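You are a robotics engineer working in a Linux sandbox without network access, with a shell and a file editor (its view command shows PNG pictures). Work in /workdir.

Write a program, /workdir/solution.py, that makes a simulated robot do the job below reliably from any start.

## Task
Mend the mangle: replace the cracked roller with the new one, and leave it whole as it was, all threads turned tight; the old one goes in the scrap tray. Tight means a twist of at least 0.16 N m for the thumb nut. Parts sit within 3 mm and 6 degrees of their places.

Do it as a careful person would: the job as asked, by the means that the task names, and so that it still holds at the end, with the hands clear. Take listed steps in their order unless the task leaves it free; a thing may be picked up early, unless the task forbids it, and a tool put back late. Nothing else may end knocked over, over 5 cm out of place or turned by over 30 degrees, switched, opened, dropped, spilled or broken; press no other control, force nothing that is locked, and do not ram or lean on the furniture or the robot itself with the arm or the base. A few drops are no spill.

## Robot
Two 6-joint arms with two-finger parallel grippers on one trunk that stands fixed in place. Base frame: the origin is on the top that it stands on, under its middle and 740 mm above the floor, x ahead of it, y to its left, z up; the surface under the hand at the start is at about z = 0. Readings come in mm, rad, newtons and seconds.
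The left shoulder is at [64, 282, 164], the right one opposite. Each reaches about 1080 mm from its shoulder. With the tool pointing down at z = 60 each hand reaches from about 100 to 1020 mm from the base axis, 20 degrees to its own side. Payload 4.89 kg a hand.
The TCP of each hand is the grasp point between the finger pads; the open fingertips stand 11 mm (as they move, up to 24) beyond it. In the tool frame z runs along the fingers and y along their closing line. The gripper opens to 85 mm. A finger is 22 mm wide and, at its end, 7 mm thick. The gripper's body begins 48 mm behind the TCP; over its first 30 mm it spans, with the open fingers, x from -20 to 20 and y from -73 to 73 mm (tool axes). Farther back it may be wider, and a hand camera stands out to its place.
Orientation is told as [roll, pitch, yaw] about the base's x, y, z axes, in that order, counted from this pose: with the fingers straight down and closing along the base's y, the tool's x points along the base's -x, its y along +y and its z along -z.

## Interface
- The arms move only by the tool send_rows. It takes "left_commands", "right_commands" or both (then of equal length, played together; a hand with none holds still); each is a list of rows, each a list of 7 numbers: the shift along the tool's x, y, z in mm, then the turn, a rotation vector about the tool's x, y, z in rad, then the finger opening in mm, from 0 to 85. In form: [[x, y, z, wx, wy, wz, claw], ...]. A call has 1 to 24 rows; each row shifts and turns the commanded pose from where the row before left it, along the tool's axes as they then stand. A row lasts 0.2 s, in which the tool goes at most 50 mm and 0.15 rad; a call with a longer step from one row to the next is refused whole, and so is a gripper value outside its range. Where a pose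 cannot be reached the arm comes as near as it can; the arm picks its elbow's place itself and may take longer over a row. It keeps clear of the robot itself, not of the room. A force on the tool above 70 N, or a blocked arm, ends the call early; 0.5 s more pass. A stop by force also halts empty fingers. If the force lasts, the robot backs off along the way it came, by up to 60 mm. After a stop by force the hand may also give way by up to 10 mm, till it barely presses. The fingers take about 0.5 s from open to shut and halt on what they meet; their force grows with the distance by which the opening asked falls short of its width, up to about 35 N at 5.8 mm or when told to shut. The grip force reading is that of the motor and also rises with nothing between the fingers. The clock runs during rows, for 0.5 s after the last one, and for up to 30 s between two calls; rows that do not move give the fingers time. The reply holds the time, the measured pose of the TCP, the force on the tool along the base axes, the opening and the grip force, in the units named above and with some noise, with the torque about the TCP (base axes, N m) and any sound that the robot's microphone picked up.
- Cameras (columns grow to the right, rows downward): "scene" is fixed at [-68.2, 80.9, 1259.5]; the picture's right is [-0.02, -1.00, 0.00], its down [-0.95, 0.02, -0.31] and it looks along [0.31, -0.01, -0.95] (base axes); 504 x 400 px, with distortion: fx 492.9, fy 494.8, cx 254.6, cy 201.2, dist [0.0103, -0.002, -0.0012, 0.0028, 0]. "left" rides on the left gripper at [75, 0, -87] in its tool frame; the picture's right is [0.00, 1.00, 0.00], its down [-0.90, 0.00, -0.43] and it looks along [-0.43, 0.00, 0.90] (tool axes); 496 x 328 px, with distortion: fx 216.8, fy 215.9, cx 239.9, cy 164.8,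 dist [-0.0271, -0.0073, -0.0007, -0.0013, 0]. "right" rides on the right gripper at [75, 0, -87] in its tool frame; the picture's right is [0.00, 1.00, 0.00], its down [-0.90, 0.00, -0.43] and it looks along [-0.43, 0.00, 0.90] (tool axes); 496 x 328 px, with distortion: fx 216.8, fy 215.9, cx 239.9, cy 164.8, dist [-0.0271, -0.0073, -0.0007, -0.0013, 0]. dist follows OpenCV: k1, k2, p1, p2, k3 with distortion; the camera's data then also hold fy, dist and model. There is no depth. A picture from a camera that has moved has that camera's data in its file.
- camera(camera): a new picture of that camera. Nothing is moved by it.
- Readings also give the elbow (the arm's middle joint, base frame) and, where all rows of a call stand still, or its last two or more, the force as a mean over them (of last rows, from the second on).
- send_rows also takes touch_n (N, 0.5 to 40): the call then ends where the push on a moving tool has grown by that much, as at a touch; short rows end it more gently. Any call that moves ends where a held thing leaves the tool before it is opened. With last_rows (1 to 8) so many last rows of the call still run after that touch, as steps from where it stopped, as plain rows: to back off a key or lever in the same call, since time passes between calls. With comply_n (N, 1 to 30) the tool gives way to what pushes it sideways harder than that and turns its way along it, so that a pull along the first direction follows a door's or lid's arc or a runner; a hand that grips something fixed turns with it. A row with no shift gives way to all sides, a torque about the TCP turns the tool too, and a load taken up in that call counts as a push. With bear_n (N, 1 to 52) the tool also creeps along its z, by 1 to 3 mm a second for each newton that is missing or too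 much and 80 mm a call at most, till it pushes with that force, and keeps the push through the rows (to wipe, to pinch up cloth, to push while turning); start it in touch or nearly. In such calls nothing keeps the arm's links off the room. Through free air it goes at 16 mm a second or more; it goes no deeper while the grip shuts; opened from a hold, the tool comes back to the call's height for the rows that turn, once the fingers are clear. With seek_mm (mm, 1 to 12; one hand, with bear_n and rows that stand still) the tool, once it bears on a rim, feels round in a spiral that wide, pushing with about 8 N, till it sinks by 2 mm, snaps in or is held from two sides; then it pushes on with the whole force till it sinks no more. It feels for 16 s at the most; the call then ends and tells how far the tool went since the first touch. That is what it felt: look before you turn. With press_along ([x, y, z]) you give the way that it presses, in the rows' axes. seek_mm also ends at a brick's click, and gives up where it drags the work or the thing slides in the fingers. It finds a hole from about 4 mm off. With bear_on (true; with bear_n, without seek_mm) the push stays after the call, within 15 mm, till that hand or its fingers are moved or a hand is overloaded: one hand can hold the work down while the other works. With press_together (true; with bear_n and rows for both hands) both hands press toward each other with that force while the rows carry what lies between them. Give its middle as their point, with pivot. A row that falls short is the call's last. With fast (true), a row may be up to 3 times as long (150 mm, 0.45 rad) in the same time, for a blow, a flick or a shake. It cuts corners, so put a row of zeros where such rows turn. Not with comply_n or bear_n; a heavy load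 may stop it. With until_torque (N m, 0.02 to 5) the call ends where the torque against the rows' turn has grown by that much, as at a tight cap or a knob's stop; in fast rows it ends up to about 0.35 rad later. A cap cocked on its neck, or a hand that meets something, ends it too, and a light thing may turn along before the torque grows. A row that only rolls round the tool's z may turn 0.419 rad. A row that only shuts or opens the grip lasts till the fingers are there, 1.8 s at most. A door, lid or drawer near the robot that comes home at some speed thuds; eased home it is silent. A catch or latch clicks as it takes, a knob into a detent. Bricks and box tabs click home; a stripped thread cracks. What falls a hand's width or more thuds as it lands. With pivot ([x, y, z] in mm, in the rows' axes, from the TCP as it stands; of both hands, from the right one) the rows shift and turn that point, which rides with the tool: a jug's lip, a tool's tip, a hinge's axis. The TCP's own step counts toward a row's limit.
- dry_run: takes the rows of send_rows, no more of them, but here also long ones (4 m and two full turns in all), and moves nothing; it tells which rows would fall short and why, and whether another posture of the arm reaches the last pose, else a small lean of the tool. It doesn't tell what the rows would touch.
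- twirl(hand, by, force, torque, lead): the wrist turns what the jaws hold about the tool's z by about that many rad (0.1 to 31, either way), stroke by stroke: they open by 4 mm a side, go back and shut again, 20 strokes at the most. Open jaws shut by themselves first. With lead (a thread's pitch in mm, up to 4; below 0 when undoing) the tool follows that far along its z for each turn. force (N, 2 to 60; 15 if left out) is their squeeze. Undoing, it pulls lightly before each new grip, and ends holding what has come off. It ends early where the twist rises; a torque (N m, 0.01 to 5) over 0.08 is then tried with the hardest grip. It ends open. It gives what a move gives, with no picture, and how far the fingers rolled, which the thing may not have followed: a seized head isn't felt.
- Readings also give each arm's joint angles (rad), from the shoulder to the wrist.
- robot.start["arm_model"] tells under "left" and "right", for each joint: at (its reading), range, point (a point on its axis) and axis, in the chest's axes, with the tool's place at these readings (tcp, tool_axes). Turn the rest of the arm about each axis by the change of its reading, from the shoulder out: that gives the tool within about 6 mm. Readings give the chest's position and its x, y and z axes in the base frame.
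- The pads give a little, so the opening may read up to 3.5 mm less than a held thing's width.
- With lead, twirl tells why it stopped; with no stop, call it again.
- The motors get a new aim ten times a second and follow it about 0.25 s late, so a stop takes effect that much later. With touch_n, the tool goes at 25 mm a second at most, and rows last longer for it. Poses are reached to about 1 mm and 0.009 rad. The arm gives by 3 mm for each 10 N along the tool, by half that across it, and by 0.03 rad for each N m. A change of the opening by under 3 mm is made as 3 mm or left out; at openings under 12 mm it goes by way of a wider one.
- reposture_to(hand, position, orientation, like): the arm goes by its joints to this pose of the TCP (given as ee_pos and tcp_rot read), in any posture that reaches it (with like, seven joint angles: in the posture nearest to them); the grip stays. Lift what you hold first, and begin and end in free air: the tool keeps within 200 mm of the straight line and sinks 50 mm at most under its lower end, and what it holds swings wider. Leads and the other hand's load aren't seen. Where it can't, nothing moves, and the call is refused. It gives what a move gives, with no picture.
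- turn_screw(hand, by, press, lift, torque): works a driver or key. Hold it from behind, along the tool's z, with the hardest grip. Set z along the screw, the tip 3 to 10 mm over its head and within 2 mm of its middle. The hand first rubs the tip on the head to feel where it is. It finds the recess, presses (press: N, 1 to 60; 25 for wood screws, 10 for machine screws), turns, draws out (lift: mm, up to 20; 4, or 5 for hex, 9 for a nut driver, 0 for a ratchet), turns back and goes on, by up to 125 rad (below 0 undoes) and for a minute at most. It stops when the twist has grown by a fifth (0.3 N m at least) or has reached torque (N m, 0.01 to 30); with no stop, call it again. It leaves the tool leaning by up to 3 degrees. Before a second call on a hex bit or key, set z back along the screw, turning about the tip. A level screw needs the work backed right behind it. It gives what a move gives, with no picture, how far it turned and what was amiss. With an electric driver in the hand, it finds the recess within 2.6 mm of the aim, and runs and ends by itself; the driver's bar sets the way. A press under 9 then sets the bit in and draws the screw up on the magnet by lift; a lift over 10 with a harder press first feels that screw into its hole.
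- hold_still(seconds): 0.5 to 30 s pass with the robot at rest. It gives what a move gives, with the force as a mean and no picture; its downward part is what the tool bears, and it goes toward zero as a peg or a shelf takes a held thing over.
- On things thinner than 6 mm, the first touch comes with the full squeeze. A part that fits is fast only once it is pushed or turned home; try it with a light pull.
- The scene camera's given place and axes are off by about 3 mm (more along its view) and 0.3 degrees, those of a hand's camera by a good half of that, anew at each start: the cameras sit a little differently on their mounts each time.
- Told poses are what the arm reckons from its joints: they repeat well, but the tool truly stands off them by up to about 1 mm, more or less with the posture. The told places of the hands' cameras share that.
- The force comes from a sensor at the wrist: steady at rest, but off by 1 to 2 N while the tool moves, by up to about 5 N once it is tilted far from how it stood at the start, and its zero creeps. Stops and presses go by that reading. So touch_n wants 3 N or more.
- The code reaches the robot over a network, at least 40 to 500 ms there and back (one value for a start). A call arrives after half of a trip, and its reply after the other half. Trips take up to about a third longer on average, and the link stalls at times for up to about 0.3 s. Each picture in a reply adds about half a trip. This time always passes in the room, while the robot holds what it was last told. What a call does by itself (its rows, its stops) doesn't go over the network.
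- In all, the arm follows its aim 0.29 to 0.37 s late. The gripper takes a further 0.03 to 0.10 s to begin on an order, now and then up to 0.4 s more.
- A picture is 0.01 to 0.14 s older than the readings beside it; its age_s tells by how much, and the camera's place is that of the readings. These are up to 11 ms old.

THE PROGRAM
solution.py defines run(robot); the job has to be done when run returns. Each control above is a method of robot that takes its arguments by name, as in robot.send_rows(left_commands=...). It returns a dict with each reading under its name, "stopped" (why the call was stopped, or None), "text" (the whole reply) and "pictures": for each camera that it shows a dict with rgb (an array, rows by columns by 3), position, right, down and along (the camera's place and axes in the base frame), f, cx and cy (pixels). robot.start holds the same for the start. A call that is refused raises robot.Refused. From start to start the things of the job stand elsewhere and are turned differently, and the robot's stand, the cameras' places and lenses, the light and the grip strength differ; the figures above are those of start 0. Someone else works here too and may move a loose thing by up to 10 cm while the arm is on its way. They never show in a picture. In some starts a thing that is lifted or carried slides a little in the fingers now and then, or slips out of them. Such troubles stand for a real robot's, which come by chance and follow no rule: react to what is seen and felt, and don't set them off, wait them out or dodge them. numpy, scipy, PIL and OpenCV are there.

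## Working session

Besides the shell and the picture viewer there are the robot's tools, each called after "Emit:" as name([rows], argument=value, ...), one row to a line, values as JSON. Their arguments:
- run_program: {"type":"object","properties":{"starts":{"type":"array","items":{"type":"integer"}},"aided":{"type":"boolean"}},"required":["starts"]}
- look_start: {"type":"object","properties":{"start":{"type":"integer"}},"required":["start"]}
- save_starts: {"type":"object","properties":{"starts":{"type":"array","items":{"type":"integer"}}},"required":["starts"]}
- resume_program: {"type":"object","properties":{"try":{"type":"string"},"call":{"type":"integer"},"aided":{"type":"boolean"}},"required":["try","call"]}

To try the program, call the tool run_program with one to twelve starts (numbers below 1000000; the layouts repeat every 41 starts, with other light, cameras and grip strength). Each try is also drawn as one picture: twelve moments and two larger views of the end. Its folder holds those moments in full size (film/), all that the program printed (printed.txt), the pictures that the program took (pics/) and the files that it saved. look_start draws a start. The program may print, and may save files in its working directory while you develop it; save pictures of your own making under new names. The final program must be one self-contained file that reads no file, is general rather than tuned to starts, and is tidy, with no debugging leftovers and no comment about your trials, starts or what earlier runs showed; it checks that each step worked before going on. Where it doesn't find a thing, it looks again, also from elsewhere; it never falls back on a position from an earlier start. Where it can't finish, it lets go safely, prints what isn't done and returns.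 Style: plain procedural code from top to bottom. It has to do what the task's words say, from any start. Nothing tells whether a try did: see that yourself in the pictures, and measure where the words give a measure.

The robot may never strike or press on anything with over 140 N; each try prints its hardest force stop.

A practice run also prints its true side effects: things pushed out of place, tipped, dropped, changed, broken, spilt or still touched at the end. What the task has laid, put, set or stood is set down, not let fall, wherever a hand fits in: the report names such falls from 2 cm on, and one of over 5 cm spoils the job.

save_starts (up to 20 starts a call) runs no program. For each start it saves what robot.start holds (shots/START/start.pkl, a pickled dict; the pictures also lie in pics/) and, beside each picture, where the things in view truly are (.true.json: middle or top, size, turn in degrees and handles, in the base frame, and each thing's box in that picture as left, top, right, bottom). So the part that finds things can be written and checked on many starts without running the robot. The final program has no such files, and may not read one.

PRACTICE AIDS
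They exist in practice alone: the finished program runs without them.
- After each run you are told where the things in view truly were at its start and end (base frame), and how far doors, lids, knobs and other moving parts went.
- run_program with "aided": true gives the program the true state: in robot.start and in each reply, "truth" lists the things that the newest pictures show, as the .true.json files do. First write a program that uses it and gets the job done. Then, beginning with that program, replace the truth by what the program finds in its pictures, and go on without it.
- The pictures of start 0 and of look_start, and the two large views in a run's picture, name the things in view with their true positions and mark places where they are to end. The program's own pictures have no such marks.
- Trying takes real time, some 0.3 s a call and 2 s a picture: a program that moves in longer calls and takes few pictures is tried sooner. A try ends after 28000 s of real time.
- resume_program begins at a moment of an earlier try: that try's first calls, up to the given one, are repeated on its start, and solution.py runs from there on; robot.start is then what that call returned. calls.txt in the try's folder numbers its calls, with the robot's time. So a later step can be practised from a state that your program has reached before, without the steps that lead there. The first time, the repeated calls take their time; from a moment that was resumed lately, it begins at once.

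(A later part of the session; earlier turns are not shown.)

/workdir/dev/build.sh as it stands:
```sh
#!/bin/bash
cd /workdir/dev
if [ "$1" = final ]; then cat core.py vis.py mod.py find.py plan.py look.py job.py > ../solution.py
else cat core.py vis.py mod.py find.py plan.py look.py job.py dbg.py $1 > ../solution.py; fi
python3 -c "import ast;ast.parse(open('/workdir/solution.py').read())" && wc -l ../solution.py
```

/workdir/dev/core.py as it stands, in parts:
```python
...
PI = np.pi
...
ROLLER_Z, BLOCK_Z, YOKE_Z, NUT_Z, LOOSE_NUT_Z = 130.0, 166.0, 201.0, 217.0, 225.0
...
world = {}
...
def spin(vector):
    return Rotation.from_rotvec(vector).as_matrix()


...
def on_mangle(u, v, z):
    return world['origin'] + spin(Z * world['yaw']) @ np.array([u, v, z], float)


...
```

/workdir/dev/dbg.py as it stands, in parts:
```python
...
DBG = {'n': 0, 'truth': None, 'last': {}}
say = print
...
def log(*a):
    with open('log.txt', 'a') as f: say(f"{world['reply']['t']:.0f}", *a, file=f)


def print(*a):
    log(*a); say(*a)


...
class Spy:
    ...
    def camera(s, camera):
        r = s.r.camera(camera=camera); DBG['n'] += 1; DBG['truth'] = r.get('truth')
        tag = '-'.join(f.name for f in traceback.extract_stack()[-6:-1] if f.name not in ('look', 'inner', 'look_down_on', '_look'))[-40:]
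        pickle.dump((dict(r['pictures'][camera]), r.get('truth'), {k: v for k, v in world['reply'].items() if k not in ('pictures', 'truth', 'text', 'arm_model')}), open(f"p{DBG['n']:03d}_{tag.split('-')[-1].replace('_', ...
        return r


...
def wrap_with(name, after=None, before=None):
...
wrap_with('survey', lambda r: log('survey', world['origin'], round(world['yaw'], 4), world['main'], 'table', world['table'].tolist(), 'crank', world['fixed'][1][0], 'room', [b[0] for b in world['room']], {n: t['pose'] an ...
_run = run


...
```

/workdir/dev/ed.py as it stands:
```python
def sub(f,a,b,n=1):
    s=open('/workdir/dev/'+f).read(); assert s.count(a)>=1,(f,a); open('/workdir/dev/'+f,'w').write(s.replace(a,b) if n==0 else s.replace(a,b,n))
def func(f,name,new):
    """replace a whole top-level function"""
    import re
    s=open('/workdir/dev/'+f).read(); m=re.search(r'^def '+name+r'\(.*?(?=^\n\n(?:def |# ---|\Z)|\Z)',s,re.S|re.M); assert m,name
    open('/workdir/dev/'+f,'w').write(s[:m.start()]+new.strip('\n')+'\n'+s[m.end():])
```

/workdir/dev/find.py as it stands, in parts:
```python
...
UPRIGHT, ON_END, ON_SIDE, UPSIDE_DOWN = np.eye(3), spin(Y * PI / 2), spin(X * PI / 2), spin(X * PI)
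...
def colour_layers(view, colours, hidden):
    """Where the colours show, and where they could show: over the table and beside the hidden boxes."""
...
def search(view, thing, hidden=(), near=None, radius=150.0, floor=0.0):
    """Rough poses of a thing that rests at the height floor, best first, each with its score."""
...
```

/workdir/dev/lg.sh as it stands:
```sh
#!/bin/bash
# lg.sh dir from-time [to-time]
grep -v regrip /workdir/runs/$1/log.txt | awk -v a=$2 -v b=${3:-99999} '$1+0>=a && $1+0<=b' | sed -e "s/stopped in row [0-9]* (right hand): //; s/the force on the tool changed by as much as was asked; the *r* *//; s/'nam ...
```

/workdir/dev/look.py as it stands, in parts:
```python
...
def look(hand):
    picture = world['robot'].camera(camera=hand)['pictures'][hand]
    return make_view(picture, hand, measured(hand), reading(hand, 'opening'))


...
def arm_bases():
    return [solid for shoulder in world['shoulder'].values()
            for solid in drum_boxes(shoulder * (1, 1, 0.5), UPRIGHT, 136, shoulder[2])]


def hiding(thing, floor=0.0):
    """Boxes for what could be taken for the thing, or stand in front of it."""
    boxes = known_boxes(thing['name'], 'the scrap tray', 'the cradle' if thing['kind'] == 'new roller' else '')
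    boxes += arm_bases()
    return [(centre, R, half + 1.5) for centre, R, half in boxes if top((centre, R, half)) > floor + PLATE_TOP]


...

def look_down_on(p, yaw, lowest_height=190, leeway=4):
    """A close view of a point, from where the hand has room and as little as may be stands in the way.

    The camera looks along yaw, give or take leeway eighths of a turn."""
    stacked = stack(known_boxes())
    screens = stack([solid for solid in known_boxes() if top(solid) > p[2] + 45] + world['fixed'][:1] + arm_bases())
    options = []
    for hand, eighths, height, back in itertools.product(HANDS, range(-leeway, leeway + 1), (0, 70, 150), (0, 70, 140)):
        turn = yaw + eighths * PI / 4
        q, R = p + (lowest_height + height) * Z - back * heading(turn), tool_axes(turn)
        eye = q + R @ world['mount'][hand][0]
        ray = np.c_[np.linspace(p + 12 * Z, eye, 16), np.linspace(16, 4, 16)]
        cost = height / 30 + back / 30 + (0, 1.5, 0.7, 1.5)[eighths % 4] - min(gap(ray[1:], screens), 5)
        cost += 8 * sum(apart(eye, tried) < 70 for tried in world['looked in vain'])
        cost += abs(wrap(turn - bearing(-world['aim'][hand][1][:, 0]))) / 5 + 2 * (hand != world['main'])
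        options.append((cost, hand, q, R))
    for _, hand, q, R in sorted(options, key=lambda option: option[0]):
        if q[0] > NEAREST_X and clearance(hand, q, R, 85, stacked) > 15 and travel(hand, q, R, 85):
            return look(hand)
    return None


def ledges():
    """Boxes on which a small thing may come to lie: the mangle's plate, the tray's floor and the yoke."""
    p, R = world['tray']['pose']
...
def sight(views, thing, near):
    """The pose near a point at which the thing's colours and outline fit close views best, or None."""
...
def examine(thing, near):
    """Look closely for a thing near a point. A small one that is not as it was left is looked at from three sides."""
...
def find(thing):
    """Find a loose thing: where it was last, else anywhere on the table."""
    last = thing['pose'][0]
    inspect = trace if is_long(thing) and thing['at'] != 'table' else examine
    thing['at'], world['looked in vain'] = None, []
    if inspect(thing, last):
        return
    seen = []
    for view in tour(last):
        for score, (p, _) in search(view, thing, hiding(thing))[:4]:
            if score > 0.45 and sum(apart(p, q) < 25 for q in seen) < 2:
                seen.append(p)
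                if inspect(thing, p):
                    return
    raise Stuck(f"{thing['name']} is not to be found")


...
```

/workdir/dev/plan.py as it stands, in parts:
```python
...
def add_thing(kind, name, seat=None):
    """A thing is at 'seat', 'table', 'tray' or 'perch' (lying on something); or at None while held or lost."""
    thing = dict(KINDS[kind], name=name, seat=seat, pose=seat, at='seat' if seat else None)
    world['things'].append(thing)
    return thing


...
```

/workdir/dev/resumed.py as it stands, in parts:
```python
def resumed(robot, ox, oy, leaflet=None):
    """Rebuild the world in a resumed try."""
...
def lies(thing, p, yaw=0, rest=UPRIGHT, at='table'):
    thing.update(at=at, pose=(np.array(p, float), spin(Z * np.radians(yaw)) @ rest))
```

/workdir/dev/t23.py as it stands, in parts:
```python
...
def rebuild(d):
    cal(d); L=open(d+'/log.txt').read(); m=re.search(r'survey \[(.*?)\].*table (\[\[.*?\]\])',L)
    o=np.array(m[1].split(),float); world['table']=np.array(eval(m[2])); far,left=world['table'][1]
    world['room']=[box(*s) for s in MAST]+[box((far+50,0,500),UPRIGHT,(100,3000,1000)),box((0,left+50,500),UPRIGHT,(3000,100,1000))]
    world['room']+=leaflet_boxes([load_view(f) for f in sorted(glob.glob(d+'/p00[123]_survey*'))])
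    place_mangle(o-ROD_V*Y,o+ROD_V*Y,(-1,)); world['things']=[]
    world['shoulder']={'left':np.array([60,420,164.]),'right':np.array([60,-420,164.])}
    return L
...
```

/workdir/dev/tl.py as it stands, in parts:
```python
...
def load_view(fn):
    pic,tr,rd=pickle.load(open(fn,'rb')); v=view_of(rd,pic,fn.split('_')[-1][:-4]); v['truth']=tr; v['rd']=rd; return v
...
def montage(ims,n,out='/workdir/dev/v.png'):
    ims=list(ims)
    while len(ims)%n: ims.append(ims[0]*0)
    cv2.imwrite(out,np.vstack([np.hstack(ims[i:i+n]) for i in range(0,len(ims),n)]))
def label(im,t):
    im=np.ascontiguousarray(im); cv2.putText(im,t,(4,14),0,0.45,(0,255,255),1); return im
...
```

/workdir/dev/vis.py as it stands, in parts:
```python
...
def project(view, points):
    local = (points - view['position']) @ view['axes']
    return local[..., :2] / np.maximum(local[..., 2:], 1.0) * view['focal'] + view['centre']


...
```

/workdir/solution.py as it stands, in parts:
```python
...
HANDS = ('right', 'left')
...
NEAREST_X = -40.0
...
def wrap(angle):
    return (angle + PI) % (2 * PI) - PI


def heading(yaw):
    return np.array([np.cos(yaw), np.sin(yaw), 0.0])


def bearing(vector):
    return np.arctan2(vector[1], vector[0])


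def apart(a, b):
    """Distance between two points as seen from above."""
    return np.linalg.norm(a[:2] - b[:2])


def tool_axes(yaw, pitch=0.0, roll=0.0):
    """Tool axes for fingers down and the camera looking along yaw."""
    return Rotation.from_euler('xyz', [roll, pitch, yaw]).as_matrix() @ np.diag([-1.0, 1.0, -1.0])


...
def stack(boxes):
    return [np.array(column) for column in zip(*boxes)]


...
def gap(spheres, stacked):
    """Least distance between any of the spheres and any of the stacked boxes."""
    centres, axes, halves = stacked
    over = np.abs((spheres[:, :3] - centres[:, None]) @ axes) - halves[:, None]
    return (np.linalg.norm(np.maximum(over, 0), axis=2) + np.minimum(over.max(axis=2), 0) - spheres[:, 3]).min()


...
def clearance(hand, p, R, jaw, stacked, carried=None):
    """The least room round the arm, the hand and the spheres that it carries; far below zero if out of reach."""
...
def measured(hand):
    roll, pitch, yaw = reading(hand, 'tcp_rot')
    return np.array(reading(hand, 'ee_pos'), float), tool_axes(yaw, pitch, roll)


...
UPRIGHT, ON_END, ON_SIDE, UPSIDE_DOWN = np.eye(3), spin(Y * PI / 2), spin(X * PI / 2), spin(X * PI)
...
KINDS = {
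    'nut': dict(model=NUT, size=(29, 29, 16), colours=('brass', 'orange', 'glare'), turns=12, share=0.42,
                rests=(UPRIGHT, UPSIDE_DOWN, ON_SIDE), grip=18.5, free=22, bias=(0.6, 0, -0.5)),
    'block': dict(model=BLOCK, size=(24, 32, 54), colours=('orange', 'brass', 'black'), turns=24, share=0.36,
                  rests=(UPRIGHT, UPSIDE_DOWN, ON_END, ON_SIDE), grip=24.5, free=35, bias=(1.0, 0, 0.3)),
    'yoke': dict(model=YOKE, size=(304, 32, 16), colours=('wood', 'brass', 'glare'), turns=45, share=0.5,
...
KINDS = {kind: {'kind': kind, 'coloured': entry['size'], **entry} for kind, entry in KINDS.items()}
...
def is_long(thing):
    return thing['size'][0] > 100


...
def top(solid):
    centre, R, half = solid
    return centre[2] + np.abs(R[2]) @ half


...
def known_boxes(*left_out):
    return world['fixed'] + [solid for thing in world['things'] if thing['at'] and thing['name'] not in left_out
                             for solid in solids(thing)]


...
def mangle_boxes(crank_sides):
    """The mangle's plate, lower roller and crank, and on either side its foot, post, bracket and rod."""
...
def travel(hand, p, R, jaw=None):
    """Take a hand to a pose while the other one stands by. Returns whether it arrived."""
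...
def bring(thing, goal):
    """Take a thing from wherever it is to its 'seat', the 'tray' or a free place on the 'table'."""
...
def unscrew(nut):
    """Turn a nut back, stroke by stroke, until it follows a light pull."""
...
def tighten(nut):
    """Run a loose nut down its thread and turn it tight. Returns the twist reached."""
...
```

```bash
cd /workdir/dev; W=230 ./lg.sh 029_start500000 0 | grep -E "survey|lay_down|take|sight" | cut -c1-230 | sed -n 1,60p; tail -5 /workdir/runs/029_start500000/printed.txt | cut -c1-300; ls /workdir/runs | tail -20
```

```text
51 survey [248.3 150.1 0. ] -0.0011 right table [[129.66847230468596, -639.8419879364535], [701.7139799211387, 949.1465344164102]] crank [248.1 -44.9 48. ] room [array([ 0., 0., 40.]), array([-28., 0., 92.]), array([-108., 0., 560
162 take p6 True r [248, 13.2, 267] [-0.002, 0.002, 0] F[-0.1, -1.6, -0.5] op 29.2 
176 lay_down True [380. -19.8 8. ] [-0.1 0. -0.2]
291 take p6 True r [248.6, 287.1, 267.7] [-0.002, 0.002, 0] F[-0.7, -1, -0.6] op 27.5 
305 sight p7 x1 left nut [439.7 69.5 10. ] -> [388.5 81.1 8. ] yaw -0.0 z [-0. -0. -1.] | err [0.5 1.1 0. ] tyaw 103.0 tilt 180 0.2s
309 sight p8 x1 left nut [388.5 81.1 8. ] -> [388.6 81.3 8. ] yaw 0.0 z [ 0. -0. -1.] | err [0.6 1.3 0. ] tyaw 103.0 tilt 180 0.3s
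314 sight p9 x2 left nut [388.6 81.3 8. ] -> [388.3 80.9 8. ] yaw -0.0 z [-0. -0. -1.] | err [0.3 0.9 0. ] tyaw 103.0 tilt 180 0.6s
325 sight p10 x3 left nut [388.3 80.9 8. ] -> [388.3 80.7 8. ] yaw 0.0 z [ 0. -0. -1.] | err [0.3 0.7 0. ] tyaw 103.0 tilt 180 1.1s
340 take p10 True r [248.7, 149.3, 267] [0.007, -0.002, 1.565] F[-0.7, -1.3, -0.9] op 32.1 
353 lay_down True [500. -19.8 8. ] [0.3 0.5 0.2]
372 take p10 True r [247.9, 50.2, 226.7] [0.003, 0, -1.573] F[-0.2, -1.1, -0.7] op 32.1 
382 lay_down True [590. 70.2 27. ] [0.8 0.1 0.1]
400 take p10 True r [247.7, 249.5, 227.6] [-0.007, -0.002, 1.574] F[-0.2, -0.4, -0.6] op 32.1 
412 lay_down True [590. -19.8 27. ] [-0.3 -0.9 0. ]
439 take p11 True r [248.7, 150.5, 194.5] [0.002, 0.002, 1.567] F[-0.5, -1.2, -4.4] op 41.6 
450 lay_down True [ 268.3 -195.5 25. ] [0.3 0.1 0.5]
496 sight p17 x1 new roller [325.9 297.1 10. ] -> [325.4 295.5 21. ] yaw -83.9 z [0. 0. 1.] | err [-0.6 -0.5 -0. ] tyaw 96.0 tilt 0 0.4s
513 take p18 True [326.2 295.4 21. ] yaw -84.0 z [0. 0. 1.] | err [ 0.2 -0.6 0. ] tyaw 96.0 tilt 0 r [330.9, 296, 78.8] [0.4, 0.001, 1.677] F[-0.8, -0.8, -2.7] op 41.6 
536 sight p20 x1 right block [590.8 70.2 10. ] -> [590.4 70.7 27. ] yaw -0.3 z [0. 0. 1.] | err [-0.6 0.7 0. ] tyaw 0.0 tilt 0 0.4s
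550 take p21 True [590.2 70.4 27. ] yaw -0.2 z [0. 0. 1.] | err [-0.8 0.4 0. ] tyaw 0.0 tilt 0 r [589.9, 70.3, 97] [-0.002, -0.002, -0.004] F[0.1, -0.5, -0.4] op 32.1 
573 sight p23 x1 left block [589.7 -20.7 10. ] -> [589.9 -20.2 27. ] yaw 0.1 z [0. 0. 1.] | err [-0.1 0.8 0. ] tyaw 180.0 tilt 0 0.4s
587 take p24 True [589.3 -20.4 27. ] yaw 0.2 z [0. 0. 1.] | err [-0.7 0.6 0. ] tyaw 180.0 tilt 0 r [589, -20.4, 96.2] [0, 0, 0.011] F[-0.5, -1.3, -1] op 32.1 
602 sight p25 x1 left block [350.8 169.3 10. ] -> None {'bearing block', 'centre': [242, 204, 28], 'yaw': -96, 'tilt': 90, 'foot_top_z': [12, 44]} 0.3s
769 sight p37 x1 left block [ 156. -375.2 10. ] -> None {'bearing block', 'centre': [249, 51, 166], 'yaw': -90, 'tilt': 2, 'foot_top_z': [138, 193]} 0.1s
773 sight p38 x1 left block [ 146. -380.2 10. ] -> None {'bearing block', 'centre': [249, 51, 166], 'yaw': -90, 'tilt': 2, 'foot_top_z': [138, 193]} 0.1s
824 sight p41 x1 left block [ -3.2 302. 10. ] -> None {'bearing block', 'centre': [242, 204, 28], 'yaw': -96, 'tilt': 90, 'foot_top_z': [12, 44]} 0.1s
845 sight p42 x1 left block [ -8.3 301.3 10. ] -> None {'bearing block', 'centre': [242, 204, 28], 'yaw': -96, 'tilt': 90, 'foot_top_z': [12, 44]} 0.1s
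932 sight p47 x1 left block [258.7 200.3 10. ] -> None {'bearing block', 'centre': [242, 204, 28], 'yaw': -96, 'tilt': 90, 'foot_top_z': [12, 44]} 0.4s
936 sight p48 x1 left block [258.7 200.3 10. ] -> [263. 213. 24.] yaw -84.2 z [ 0.1 -1. 0. ] | err [21. 9. -4.] tyaw -96.0 tilt 90 0.3s
940 sight p49 x2 left block [263. 213. 24.] -> [247.3 204. 28. ] yaw -92.8 z [-1. 0. 0.] | err [5.3 0. 0. ] tyaw -96.0 tilt 90 0.7s
948 sight p50 x1 left block [247.3 204. 28. ] -> [245.9 207.1 24. ] yaw 176.7 z [-1. 0.1 0. ] | err [ 3.9 3.1 -4. ] tyaw -96.0 tilt 90 0.4s
951 sight p51 x2 left block [245.9 207.1 24. ] -> [243.5 204.3 28. ] yaw -95.9 z [-1. 0.1 0. ] | err [1.5 0.3 0. ] tyaw -96.0 tilt 90 0.9s
956 sight p52 x3 left block [243.5 204.3 28. ] -> [243.7 204.2 28. ] yaw -95.9 z [-1. 0.1 0. ] | err [ 1.7 0.2 -0. ] tyaw -96.0 tilt 90 1.8s
956 Stopped: left block lies where it cannot be taken. Not done: left block (seat), yoke (seat), right nut (seat), right nut (tightened), left nut (seat), left nut (tightened)
DROPPED the left nut
DROPPED the left block
Stopped: the left block lies where it cannot be taken. Not done: the left block (seat), the yoke (seat), the right nut (seat), the right nut (tightened), the left nut (seat), the left nut (tightened)
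026_start500005
026_start500006
026_start500007
026_start500008
026_start500009
026_start500010
026_start500011
027_start500005
028_start500010
029_start500000
029_start500002
029_start500003
029_start500005
029_start500010
029_start500011
030_start12
031_start500011
032_start500011
033_start500011
034_start500011
```

```bash
cd /workdir/dev; export OMP_NUM_THREADS=1; cat > t56.py <<'E'
exec(open('t23.py').read().split("if __name__=='__main__':\n  last")[0])
d='/workdir/runs/029_start500000'; L=rebuild(d)
o=world['origin']; along=spin(Z*PI/2)
add_thing('new roller','nr',(on_mangle(0,0,ROLLER_Z),along)); add_thing('block','rb',(on_mangle(0,-100,BLOCK_Z),along))
world['tray']=add_thing('tray','the scrap tray'); world['tray'].update(pose=(o+(20,-345,15),UPRIGHT),at='table')
th=add_thing('block','lb',(on_mangle(0,100,BLOCK_Z),along)); th['at']=None
ims=[]
for k in (25,26,27,47,48,50):
    f=glob.glob(f'{d}/p{k:03d}_*')[0]; v=load_view(f); near=np.array([242,204,10.])
    r=[(round(s,2),p[0].round().tolist()) for fl in (0,12) for s,p in search(v,th,hiding(th,fl),near,60,fl)[:2]]
    pose=sight([v],th,near); print(k,f[-18:],v['position'],r,pose and pose[0])
    im=(255*(v['rgb'][:,:,::-1].clip(0,255)/255.)**0.7).astype(np.uint8)
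    fr=colour_layers(v,th['colours'],hiding(th,12))[...,1]
    im[(fr>0.5)&(cv2.erode(fr,np.ones((3,3)))<0.5)]=(255,0,0)
    cv2.circle(im,tuple(project(v,np.array([242,204,28.])).round().astype(int).tolist()),2,(0,0,255),-1)
    ims.append(label(im,str(k)))
montage(ims,3)
E
python3 t56.py
```

```text
25 _examine_right.pkl [319.24 103.79 286.09] [(np.float32(0.39), [260.0, 208.0, 27.0]), (np.float32(0.39), [260.0, 208.0, 27.0]), (np.float32(0.39), [259.0, 205.0, 39.0]), (np.float32(0.39), [259.0, 205.0, 39.0])] None
26 p026_tour_left.pkl [354.16 319.12 486.68] [] None
27 027_tour_right.pkl [356.11  -0.99 485.08] [] None
47 _examine_right.pkl [460.86 267.27 285.55] [(np.float32(0.59), [266.0, 202.0, 27.0]), (np.float32(0.59), [266.0, 202.0, 27.0]), (np.float32(0.57), [274.0, 205.0, 39.0]), (np.float32(0.57), [274.0, 205.0, 39.0])] [263.52 212.46  24.  ]
48 _examine_right.pkl [461.61 267.58 285.68] [(np.float32(0.57), [266.0, 202.0, 27.0]), (np.float32(0.57), [266.0, 202.0, 27.0]), (np.float32(0.54), [263.0, 202.0, 39.0]), (np.float32(0.54), [263.0, 202.0, 39.0])] [254.21 204.21  28.  ]
50 _examine_right.pkl [ 44.68 137.21 304.05] [(np.float32(0.91), [246.0, 207.0, 27.0]), (np.float32(0.91), [246.0, 207.0, 27.0]), (np.float32(0.87), [246.0, 205.0, 28.0]), (np.float32(0.87), [237.0, 204.0, 39.0])] [243.41 204.5   28.  ]
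```

View /workdir/dev/v.png

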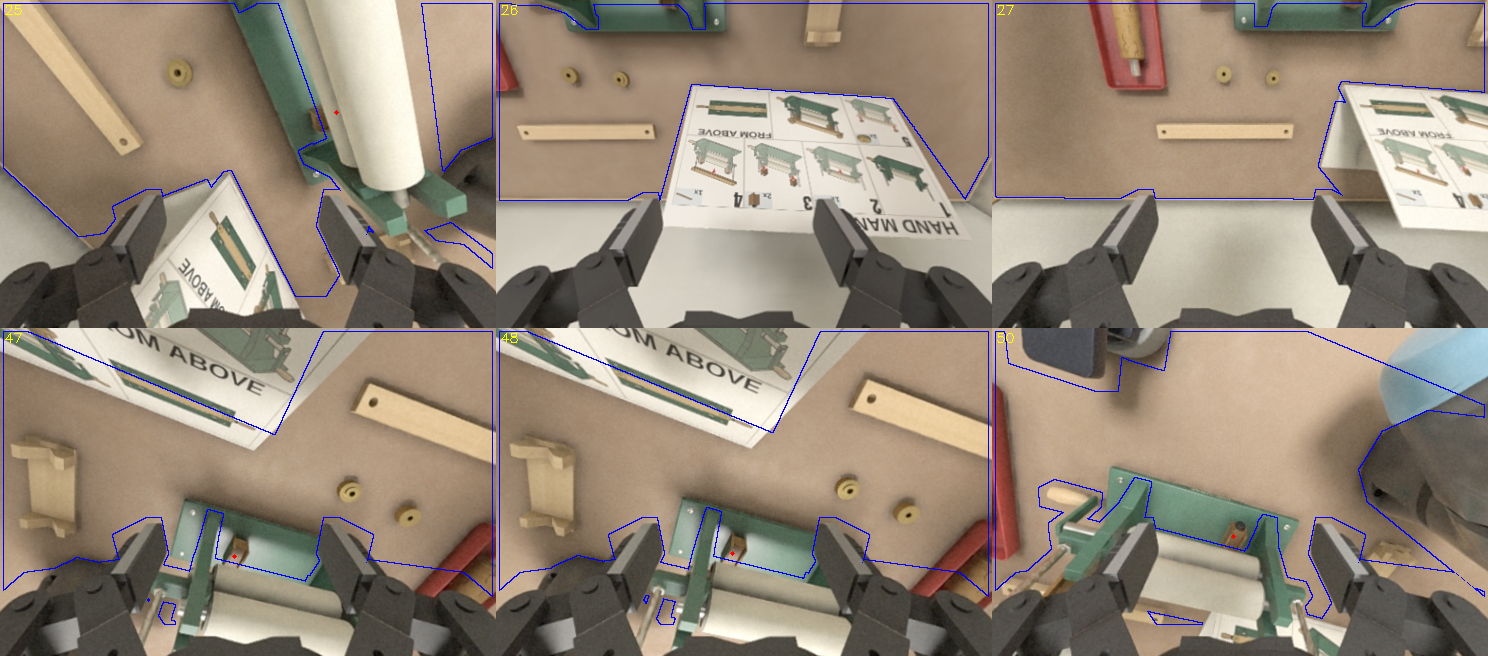

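```bash
cd /workdir/dev; export OMP_NUM_THREADS=1; cat > /tmp/e.py <<'E'
exec(open('/workdir/dev/ed.py').read())
func('look.py','look_down_on','''
def look_down_on(p, yaw, lowest_height=190, leeway=4):
    """A close view of a point, from where the hand has room and as little as may be stands in the way.

    The camera looks along yaw, give or take leeway eighths of a turn; it leans only to see under something."""
    stacked = stack(known_boxes())
    screens = stack([solid for solid in known_boxes() if top(solid) > p[2] + 45] + world['fixed'][:1] + arm_bases())
    stands = [(lowest_height + up, back, 0, (up + back) / 30) for up in (0, 70, 150) for back in (0, 70, 140)]
    stands += [(far * 0.75, far * 0.65, -0.4, far / 30) for far in (170, 230)]
    options = []
    for hand, eighths, (height, back, pitch, cost) in itertools.product(HANDS, range(-leeway, leeway + 1), stands):
        turn = yaw + eighths * PI / 4
        q, R = p + height * Z - back * heading(turn), tool_axes(turn, pitch)
        eye = q + R @ world['mount'][hand][0]
        ray = np.c_[np.linspace(p + 12 * Z, eye, 16), np.linspace(16, 4, 16)]
        cost += (0, 1.5, 0.7, 1.5)[eighths % 4] - min(gap(ray[1:], screens), 5)
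        cost += 8 * sum(apart(eye, tried) < 70 for tried in world['looked in vain'])
        cost += abs(wrap(turn - bearing(-world['aim'][hand][1][:, 0]))) / 5 + 2 * (hand != world['main'])
        options.append((cost, hand, q, R))
    for _, hand, q, R in sorted(options, key=lambda option: option[0]):
        if q[0] > NEAREST_X and clearance(hand, q, R, 85, stacked) > 15 and travel(hand, q, R, 85):
            return look(hand)
    return None
''')
sub('look.py','''    """Find a loose thing: where it was last, else anywhere on the table."""''','''    """Find a loose thing: where it was last, else under the rollers, else anywhere on the table."""''')
sub('look.py','''    if inspect(thing, last):
        return
    seen = []''','''    if inspect(thing, last) or (not is_long(thing) and examine(thing, world['origin'])):
        return
    seen = []''')
sub('dbg.py',"_run = run\n",'''DBG['done'] = 0
def _done(*a): DBG['done'] += 1
for _n in ('bring', 'unscrew', 'tighten'): wrap_with(_n, _done)
def _dump(r):
    w = {k: v for k, v in world.items() if k not in ('robot', 'reply')}
    for t in w['things']: t.pop('views', None)
    pickle.dump((w, DBG['done']), open(f"w{world['reply']['t']:.0f}.pkl", 'wb'))
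wrap_with('note_drop', _dump)
_run = run
''')
E
python3 /tmp/e.py
cat >> resumed.py <<'E'


def go_on(robot, done, most=99):
    """Go on with the job's steps from the done-th on."""
    things = {thing['name']: thing for thing in world['things']}
    nuts, blocks = ['the right nut', 'the left nut'], ['the right block', 'the left block']
    steps = [step for nut in nuts for step in ((nut, 'unscrewed'), (nut, 'table'))]
    steps += [(name, 'table') for name in ['the yoke'] + blocks] + [('the cracked roller', 'tray')]
    steps += [(name, 'seat') for name in ['the new roller'] + blocks + ['the yoke']]
    steps += [step for nut in nuts for step in ((nut, 'seat'), (nut, 'tightened'))]
    try:
        for name, goal in steps[done:done + most]:
            DBG['done'] = steps.index((name, goal))
            if goal == 'unscrewed': unscrew(things[name])
            elif goal == 'tightened': print(name, tighten(things[name]))
            else: bring(things[name], goal)
        print('went on to the end')
    except Exception:
        log(traceback.format_exc()); say(traceback.format_exc()[-600:])
E
cat > mkres.py <<'E'
# mkres.py RUN TIME [most]: builds solution.py to go on from the drop dumped at that time; prints the call to resume at
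import sys,base64,subprocess,glob,re,zlib
d='/workdir/runs/'+sys.argv[1]; t=float(sys.argv[2]); most=int(sys.argv[3]) if len(sys.argv)>3 else 1
f=min(glob.glob(d+'/w*.pkl'),key=lambda f:abs(float(f.split('/w')[-1][:-4])-t)); t=float(f.split('/w')[-1][:-4])
b=base64.b64encode(zlib.compress(open(f,'rb').read())).decode()
open('/tmp/x.py','w').write(open('resumed.py').read()+f'''

def run(robot):
    import base64, zlib
    w, done = pickle.loads(zlib.decompress(base64.b64decode('{b}')))
    world.update(w, robot=Spy(robot), reply=robot.start)
    world['fixed'] = mangle_boxes((-1,)) + world['room']
    world['aim'] = {{hand: measured(hand) for hand in HANDS}}
    for thing in world['things']: thing.update(KINDS[thing['kind']])
    go_on(robot, done, {most})
''')
subprocess.run(['./build.sh','/tmp/x.py'])
calls=[(abs(float(m[2])-t),m[0]) for m in re.finditer(r'^(\d+) ([\d.]+) s \w+',open(d+'/calls.txt').read(),re.M)]
print(f,min(calls)[1])
E
cat > pA.py <<'E'


def run(robot):
    t = resumed(Spy(robot), 248.3, 150.1, (508, 432, -93))
    lies(t['the right nut'], (380, -20, 8)); lies(t['the left nut'], (388, 81, 8), rest=UPSIDE_DOWN); lies(t['the yoke'], (500, -20, 8), 90)
    lies(t['the cracked roller'], (268, -195, 25), at='tray'); t['the new roller'].update(at='seat', pose=t['the new roller']['seat'])
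    lies(t['the left block'], (351, 169, 240), at=None)
    go_on(robot, 10, 1)
E
cat resumed.py pA.py > /tmp/x.py; ./build.sh /tmp/x.py
```

```text
1774 ../solution.py
```

Emit:
resume_program(try="029_start500000", call=313, aided=true)

```text
start 500000: the program ran to its end; ended at 905 s after 173 calls; force stops 0; side effects: none; picture: runs/035_start500000/film.png
truly, at the start (base frame, mm): new roller middle [326.0, 296.0, 21.0], turned 96.0 degrees; bearing block middle [248.0, 250.0, 166.0], turned -90.0 degrees; bearing block middle [248.0, 50.0, 166.0], turned -90.0 degrees; yoke bar middle [247.0, 150.0, 201.0], turned -90.0 degrees; thumb nut middle [248.0, 287.0, 217.0], turned -90.0 degrees; thumb nut middle [248.0, 13.0, 217.0], turned -90.0 degrees; cracked roller middle [249.0, 150.0, 130.0], turned -90.0 degrees; scrap top [268.0, -195.0, 4.0], turned -90.0 degrees; mangle leaflet middle [508.0, 432.0, 133.0], turned -93.0 degrees; cranked lower roller middle [248.0, 131.0, 84.0], turned to 0.0 degrees (shut 0.0, open 360.0)
truly, at the end (base frame, mm): new roller middle [248.0, 150.0, 130.0], turned 90.0 degrees; bearing block middle [249.0, 250.0, 166.0], turned 90.0 degrees; yoke bar middle [500.0, -19.0, 8.0], turned -90.0 degrees; thumb nut middle [388.0, 80.0, 8.0], turned 103.0 degrees; cracked roller middle [269.0, -191.0, 25.0], turned -180.0 degrees; scrap top [268.0, -195.0, 4.0], turned -90.0 degrees; cranked lower roller middle [248.0, 131.0, 84.0], turned to -0.4 degrees (shut 0.0, open 360.0); roller cradle middle [258.0, 480.0, 13.0], turned 0.0 degrees; mangle leaflet middle [508.0, 432.0, 133.0], turned -93.0 degrees
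truly, parts that move: cranked lower roller turns from 0 (shut) to 360 (open) degrees: 0 at the start, -0.4 to 0 on the way, -0.4 at the end
went on to the end
```

```bash
cd /workdir/dev; W=230 ./lg.sh 035_start500000 0
```

```text
628 == bring left block seat
634 sight p3 x1 left block [351. 169. 10.] -> None {'bearing block', 'centre': [242, 204, 28], 'yaw': -96, 'tilt': 90, 'foot_top_z': [12, 44]} 0.3s
638 sight p4 x1 left block [248.3 150.1 10. ] -> [244.2 204.2 28. ] yaw -96.1 z [-1. 0.1 0. ] | err [2.2 0.2 0. ] tyaw -96.0 tilt 90 0.4s
659 sight p5 x1 left block [244.2 204.2 28. ] -> [241.3 205. 28. ] yaw -95.6 z [-1. 0.1 0. ] | err [-0.7 1. 0. ] tyaw -96.0 tilt 90 0.5s
678 sight p6 x2 left block [241.3 205. 28. ] -> [243.3 204.3 28. ] yaw -96.1 z [-1. 0.1 0. ] | err [1.3 0.3 0. ] tyaw -96.0 tilt 90 1.0s
683 sight p7 x3 left block [243.3 204.3 28. ] -> [248.1 206.8 24. ] yaw -4.9 z [ 1. -0.1 0. ] | err [ 6.1 2.8 -4. ] tyaw -96.0 tilt 90 1.7s
683 plan left block seat NONE 0.0s
683 plan left block table right [273.3 200.1 41.7] [ -19.9 -43.2 -171. ] jaw 42 off [-5.2 -0. 31.1] way [[0, 0, 4], [58, -69, 4], [58, -69, 45]] 1.5s
707 take p8 False [248.1 206.1 24. ] yaw -4.5 z [ 1. -0.1 0. ] | err [ 6.1 2.1 -4. ] tyaw -96.0 tilt 90 r [304.6, 188.4, 72.2] [-0.349, -0.756, -2.981] F[-2.7, -0.4, 3.7] op 42.1 
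712 sight p9 x1 left block [248.1 206.1 10. ] -> None {'bearing block', 'centre': [242, 206, 28], 'yaw': -98, 'tilt': 90, 'foot_top_z': [12, 44]} 0.4s
719 sight p10 x1 left block [248.3 150.1 10. ] -> [243.7 206.7 28. ] yaw -98.6 z [-1. 0.1 0. ] | err [1.7 0.7 0. ] tyaw -98.0 tilt 90 0.4s
740 sight p11 x1 left block [243.7 206.7 28. ] -> [241.6 207. 28. ] yaw -98.8 z [-1. 0.2 0. ] | err [-0.4 1. 0. ] tyaw -98.0 tilt 90 0.5s
759 sight p12 x2 left block [241.6 207. 28. ] -> [242.5 206.4 28. ] yaw -98.4 z [-1. 0.1 0. ] | err [0.5 0.4 0. ] tyaw -98.0 tilt 90 1.0s
764 sight p13 x3 left block [242.5 206.4 28. ] -> [242.9 206.5 28. ] yaw -98.4 z [-1. 0.1 0. ] | err [0.9 0.5 0. ] tyaw -98.0 tilt 90 1.7s
764 plan left block seat NONE 0.0s
764 plan left block table right [270.1 199.5 39.6] [25.3 54.6 12.7] jaw 40 off [ 5. -0. 29.9] way [[0, 0, 4], [95, -128, 4], [95, -128, 45]] 4.4s
794 take p14 True [242.6 206.4 28. ] yaw -98.2 z [-1. 0.1 0. ] | err [0.6 0.4 0. ] tyaw -98.0 tilt 90 r [364.7, 72.2, 83.6] [0.44, 0.953, 0.227] F[-3.4, -0.9, 4.1] op 25.1 
794 route right [365.3 71.1 84.6] [ 590. -111.6 68. ] None 0.5s
810 STOP {'touch_n': 5} [590.5, -111.5, 40.5] [0.007, 1.002, 1.583] F[1.6, -0.5, 1.1] op 25.1 
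810 lay_down True [ 590. -139.4 16. ] [ 0.6 0. 12.6]
812 route right [590.4 -73.6 64.7] [ 590.6 -139.4 200. ] None 0.4s
823 sight p15 x1 left block [ 590.6 -139.4 10. ] -> [ 591.2 -137.4 16. ] yaw -0.5 z [-0. -1. 0.] | err [1.2 2.6 0. ] tyaw 0.0 tilt 90 0.4s
829 sight p16 x2 left block [ 591.2 -137.4 16. ] -> [ 590.9 -137.6 16. ] yaw 0.2 z [ 0. -1. 0.] | err [0.9 2.4 0. ] tyaw 0.0 tilt 90 0.7s
835 sight p17 x3 left block [ 590.9 -137.6 16. ] -> [ 590.8 -137.6 16. ] yaw 0.1 z [ 0. -1. 0.] | err [0.8 2.4 0. ] tyaw 0.0 tilt 90 1.4s
835 plan left block seat NONE 0.0s
835 plan left block table right [ 590.8 -149.3 27.7] [ 0. -45. 90.1] jaw 40 off [ 0. 0. 16.5] way [[0, 0, 45]] 0.1s
852 take p18 True [ 590.4 -137.7 16. ] yaw -0.0 z [-0. -1. 0.] | err [0.4 2.3 0. ] tyaw 0.0 tilt 90 r [589.8, -149.5, 73.2] [0.003, -0.789, 1.565] F[-1.5, 0.3, 1.1] op 25.1 
861 STOP {'touch_n': 5} [590.8, -127.6, 36.6] [0.003, 0.787, 1.568] F[1.5, -0.3, -0.1] op 25.1 
861 lay_down True [ 590. -139.4 27. ] [ 0.7 0.2 -2. ]
864 route right [591. -95.7 68.4] [ 590.7 -139.3 200. ] None 0.4s
875 sight p19 x1 left block [ 590.7 -139.3 10. ] -> [ 590.6 -139.4 27. ] yaw -0.8 z [0. 0. 1.] | err [-0.4 0.6 0. ] tyaw -1.0 tilt 0 0.4s
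875 plan left block seat right [ 590.6 -139.4 51.5] [ 0. 0. -0.8] jaw 48 off [ 0. 0. 24.5] way [[0, 0, 45]] 0.0s
888 take p20 True [ 590.1 -139.9 27. ] yaw -0.5 z [0. 0. 1.] | err [-0.9 0.1 0. ] tyaw -1.0 tilt 0 r [589.6, -139.9, 96.4] [0, 0, -0.005] F[-0.5, -0.1, -0.5] op 32.1 
896 hold p21 block [-1. 0. 24.9] tilt [0. 0. 0.] err [-0. -0.3 0.3]
903 STOP {'touch_n': 8} [248.5, 248.8, 190.6] [0, 0, 1.576] F[-0.9, -0.4, 0.6] op 32.1 
903 fit_in True [ 0.2 -0.3 -0.3]
905 went on to end
```

View /workdir/runs/035_start500000/film.png

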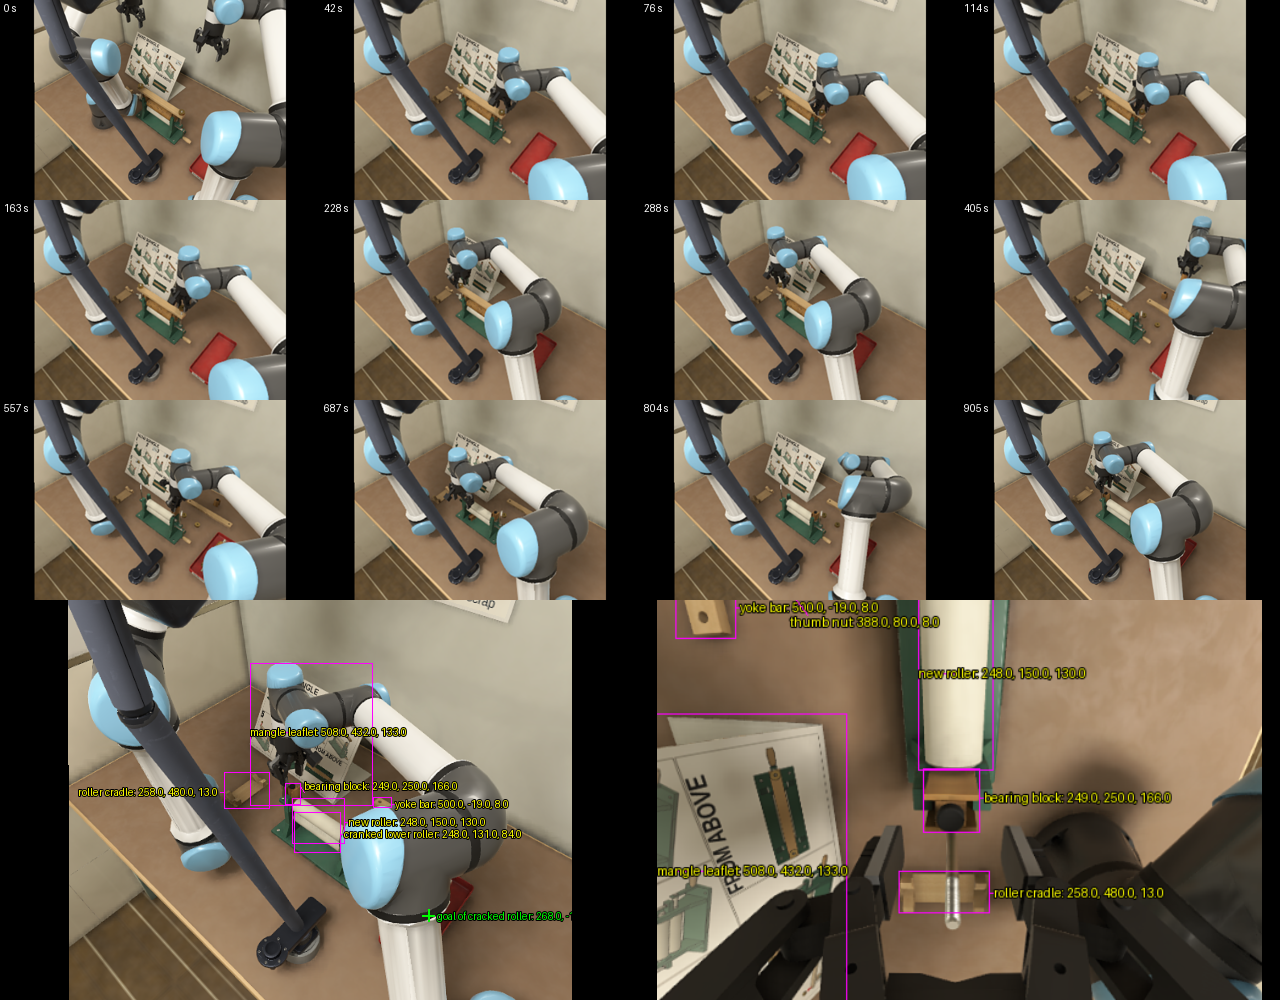

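```bash
cd /workdir/dev; cat > pB.py <<'E'


def run(robot):
    t = resumed(Spy(robot), 347.5, 50, (640, 413, -91))
    lies(t['the right nut'], (230, -149, 8)); lies(t['the left nut'], (499, 0, 190), at=None)
    go_on(robot, 3, 1)
E
cat > pC.py <<'E'


def run(robot):
    t = resumed(Spy(robot), 348, 50, (619, 281, -89))
    lies(t['the right nut'], (230, -152, 270), at=None)
    go_on(robot, 1, 1)
E
grep -E "new roller" /workdir/runs/029_start500011/log.txt /workdir/runs/029_start500002/log.txt | grep make_out | cut -c1-200; cat resumed.py pB.py > /tmp/x.py; ./build.sh /tmp/x.py
```

```text
/workdir/runs/029_start500011/log.txt:56   make_out p6 the new roller [511.6 251.9  21. ] yaw 106.6 z [0. 0. 1.] | err [-0.4  1.9  0. ] tyaw 106.0 tilt 69
/workdir/runs/029_start500002/log.txt:56   make_out p6 the new roller [446.7 129.6  21. ] yaw -80.7 z [0. 0. 1.] | err [-0.3 -1.4  0. ] tyaw 98.0 tilt 0
1772 ../solution.py
```

```bash
cd /workdir/dev; sed -i "s/^    go_on/    lies(t['the new roller'], (512, 252, 21), 106)\n    go_on/" pB.py; sed -i "s/^    go_on/    lies(t['the new roller'], (447, 130, 21), 98)\n    go_on/" pC.py; cat resumed.py pB.py > /tmp/x.py; ./build.sh /tmp/x.py
```

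```text
1773 ../solution.py
```

Emit:
resume_program(try="029_start500011", call=148, aided=true)

```text
start 500011: the program ran to its end; ended at 428 s after 64 calls; force stops 0; side effects: none; picture: runs/036_start500011/film.png
truly, at the start (base frame, mm): new roller middle [512.0, 250.0, 21.0], turned 106.0 degrees; bearing block middle [348.0, 150.0, 166.0], turned -90.0 degrees; bearing block middle [348.0, -50.0, 166.0], turned -90.0 degrees; yoke bar middle [348.0, 50.0, 201.0], turned -90.0 degrees; thumb nut middle [348.0, 187.0, 217.0], turned -90.0 degrees; thumb nut middle [348.0, -87.0, 217.0], turned -90.0 degrees; cracked roller middle [348.0, 50.0, 130.0], turned -90.0 degrees; scrap top [368.0, -295.0, 4.0], turned -90.0 degrees; cranked lower roller middle [348.0, 31.0, 84.0], turned to 0.0 degrees (shut 0.0, open 360.0)
truly, at the end (base frame, mm): new roller middle [512.0, 250.0, 21.0], turned 106.0 degrees; bearing block middle [348.0, 150.0, 166.0], turned -90.0 degrees; bearing block middle [348.0, -50.0, 166.0], turned -90.0 degrees; yoke bar middle [348.0, 50.0, 201.0], turned -90.0 degrees; thumb nut middle [499.0, 3.0, 8.0], turned 162.0 degrees; thumb nut middle [230.0, -149.0, 8.0], turned 38.0 degrees; cracked roller middle [348.0, 50.0, 130.0], turned -90.0 degrees; scrap top [368.0, -295.0, 4.0], turned -90.0 degrees; cranked lower roller middle [348.0, 31.0, 84.0], turned to 0.0 degrees (shut 0.0, open 360.0); scrap tray middle [368.0, -295.0, 15.0], turned -90.0 degrees
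truly, parts that move: cranked lower roller turns from 0 (shut) to 360 (open) degrees: 0 at the start, 0 to 0 on the way, 0 at the end
went on to the end
```

```bash
cd /workdir/dev; W=230 ./lg.sh 036_start500011 0; cat resumed.py pC.py > /tmp/x.py; ./build.sh /tmp/x.py
```

```text
343 == bring left nut table
349 sight p3 x1 left nut [499. 0. 10.] -> None {'thumb nut', 'centre': [335, -3, 20], 'yaw': 69, 'tilt': 0, 'foot_top_z': [12, 28]} 0.2s
355 sight p4 x1 left nut [347.5 50. 10. ] -> [334.6 -2.9 20. ] yaw -0.0 z [0. 0. 1.] | err [-0.4 0.1 0. ] tyaw 69.0 tilt 0 0.5s
359 sight p5 x1 left nut [334.6 -2.9 20. ] -> [333.9 -2.8 20. ] yaw 0.0 z [0. 0. 1.] | err [-1.1 0.2 0. ] tyaw 69.0 tilt 0 0.4s
364 sight p6 x2 left nut [333.9 -2.8 20. ] -> [333.8 -2.6 20. ] yaw 0.0 z [0. 0. 1.] | err [-1.2 0.4 -0. ] tyaw 69.0 tilt 0 0.7s
368 sight p7 x3 left nut [333.8 -2.6 20. ] -> [333.9 -2.6 20. ] yaw 0.0 z [0. 0. 1.] | err [-1.1 0.4 0. ] tyaw 69.0 tilt 0 1.3s
368 plan left nut table left [321.8 5.9 39.8] [ 25.3 54.6 -173.9] jaw 45 off [-9.7 0. 22.7] way [[0, 0, 4], [-39, 10, 4], [-39, 10, 45]] 3.7s
414 take p8 True [334.7 -2.7 20. ] yaw 0.0 z [0. 0. 1.] | err [-0.3 0.3 0. ] tyaw 69.0 tilt 0 l [284.6, 16.3, 83.2] [0.442, 0.953, -3.035] F[-0.6, -1.4, -1.6] op 28.5 
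425 STOP {'touch_n': 5} stopped in row 11 (left hand): l [500.1, -13.7, 31.1] [0.004, 0.995, -1.567] F[2.5, -2.4, -3.7] op 28.1 
425 lay_down True [500. 0. 8.] [0.1 0.1 2.6]
428 went on to end
1773 ../solution.py
```

Emit:
resume_program(try="029_start500002", call=88, aided=true)

```text
start 500002: the program ran to its end; ended at 275 s after 51 calls; force stops 0; side effects: none; picture: runs/037_start500002/film.png
truly, at the start (base frame, mm): new roller middle [447.0, 131.0, 21.0], turned 98.0 degrees; bearing block middle [348.0, 150.0, 166.0], turned -90.0 degrees; bearing block middle [348.0, -50.0, 166.0], turned -90.0 degrees; yoke bar middle [347.0, 50.0, 201.0], turned -90.0 degrees; thumb nut middle [348.0, 187.0, 217.0], turned -90.0 degrees; thumb nut middle [348.0, -87.0, 217.0], turned -90.0 degrees; cracked roller middle [349.0, 50.0, 130.0], turned -90.0 degrees; scrap top [368.0, -295.0, 4.0], turned -90.0 degrees; cranked lower roller middle [348.0, 31.0, 84.0], turned to 0.0 degrees (shut 0.0, open 360.0); mangle leaflet middle [619.0, 281.0, 133.0], turned -89.0 degrees
truly, at the end (base frame, mm): bearing block middle [348.0, -50.0, 166.0], turned -90.0 degrees; thumb nut middle [155.0, -367.0, 8.0], turned -66.0 degrees; cracked roller middle [349.0, 50.0, 130.0], turned -90.0 degrees; scrap top [368.0, -295.0, 4.0], turned -90.0 degrees; scrap tray middle [368.0, -295.0, 15.0], turned -90.0 degrees; cranked lower roller middle [348.0, 31.0, 84.0], turned to 0.0 degrees (shut 0.0, open 360.0)
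truly, parts that move: cranked lower roller turns from 0 (shut) to 360 (open) degrees: 0 at the start, 0 to 0 on the way, 0 at the end
went on to the end
```

```bash
cd /workdir/dev; W=230 ./lg.sh 037_start500002 0; ./build.sh final
```

```text
220 == bring right nut table
226 sight p3 x1 right nut [ 230. -152. 10.] -> None {'thumb nut', 'centre': [155, -367, 8], 'yaw': -66, 'tilt': 0, 'foot_top_z': [0, 16]} 0.2s
231 sight p4 x1 right nut [348. 50. 10.] -> None {'thumb nut', 'centre': [348, 187, 217], 'yaw': -90, 'tilt': 0, 'foot_top_z': [209, 225]} 0.3s
249 route left [320. 260. 480.] [ 154.4 -364.1 270. ] [array([320., 260., 480.]), array([367.2, -52.1, 387.5]), array([ 154.4, -364.1, 295. ])] 0.6s
260 sight p6 x1 right nut [ 154.4 -364.1 10. ] -> [ 154.6 -367.8 8. ] yaw 0.0 z [0. 0. 1.] | err [-0.4 -0.8 0. ] tyaw -66.0 tilt 0 0.4s
260 route left [ 154.5 -364.3 269.9] [ 224.6 -367.8 108. ] [array([ 154.5, -364.3, 269.9]), array([ 319.6, -366. , 204.9]), array([ 224.6, -367.8, 140. ])] 0.3s
270 sight p7 x2 right nut [ 154.6 -367.8 8. ] -> [ 154.8 -367.3 8. ] yaw -0.0 z [0. 0. 1.] | err [-0.2 -0.3 0. ] tyaw -66.0 tilt 0 0.7s
275 sight p8 x3 right nut [ 154.8 -367.3 8. ] -> [ 154.9 -367. 8. ] yaw 0.0 z [0. 0. 1.] | err [-0.1 -0. 0. ] tyaw -66.0 tilt 0 1.3s
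275 went on to end
1609 ../solution.py
```

```bash
cd /workdir/dev; sed -i "s/go_on(robot, 1, 1)/go_on(robot, 1)/" pC.py; cat resumed.py pC.py > /tmp/x.py; ./build.sh /tmp/x.py
```

```text
1773 ../solution.py
```

Emit:
resume_program(try="029_start500002", call=88, aided=true)

```text
start 500002: the program ran to its end; ended at 816 s after 306 calls; force stops 0; side effects: none; picture: runs/038_start500002/film.png
truly, at the start (base frame, mm): new roller middle [447.0, 131.0, 21.0], turned 98.0 degrees; bearing block middle [348.0, 150.0, 166.0], turned -90.0 degrees; bearing block middle [348.0, -50.0, 166.0], turned -90.0 degrees; yoke bar middle [347.0, 50.0, 201.0], turned -90.0 degrees; thumb nut middle [348.0, 187.0, 217.0], turned -90.0 degrees; thumb nut middle [348.0, -87.0, 217.0], turned -90.0 degrees; cracked roller middle [349.0, 50.0, 130.0], turned -90.0 degrees; scrap top [368.0, -295.0, 4.0], turned -90.0 degrees; cranked lower roller middle [348.0, 31.0, 84.0], turned to 0.0 degrees (shut 0.0, open 360.0); mangle leaflet middle [619.0, 281.0, 133.0], turned -89.0 degrees
truly, at the end (base frame, mm): new roller middle [348.0, 50.0, 130.0], turned -90.0 degrees; bearing block middle [348.0, 150.0, 166.0], turned -90.0 degrees; bearing block middle [347.0, -50.0, 166.0], turned -90.0 degrees; yoke bar middle [348.0, 51.0, 201.0], turned -90.0 degrees; thumb nut middle [499.0, -123.0, 8.0], turned 62.0 degrees; thumb nut middle [155.0, -367.0, 8.0], turned -66.0 degrees; cracked roller middle [368.0, -300.0, 25.0], turned 180.0 degrees; scrap top [369.0, -295.0, 4.0], turned -90.0 degrees; scrap tray middle [369.0, -295.0, 15.0], turned -90.0 degrees; cranked lower roller middle [348.0, 31.0, 84.0], turned to 0.4 degrees (shut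 0.0, open 360.0)
truly, parts that move: cranked lower roller turns from 0 (shut) to 360 (open) degrees: 0 at the start, 0 to 0.4 on the way, 0.4 at the end
ne 1763, in go_on
    else: bring(things[name], goal)
          ~~~~~^^^^^^^^^^^^^^^^^^^^
  File "solution.py", line 1658, in inner
    t0 = time.process_time(); r = f(*a, **k); DBG['dt'] = time.process_time() - t0
                                  ~^^^^^^^^^
  File "solution.py", line 1658, in inner
    t0 = time.process_time(); r = f(*a, **k); DBG['dt'] = time.process_time() - t0
                                  ~^^^^^^^^^
  File "solution.py", line 1457, in bring
    raise Stuck(f"{thing['name']} lies where it cannot be taken")
<run_path>.Stuck: the right nut lies where it cannot be taken
```

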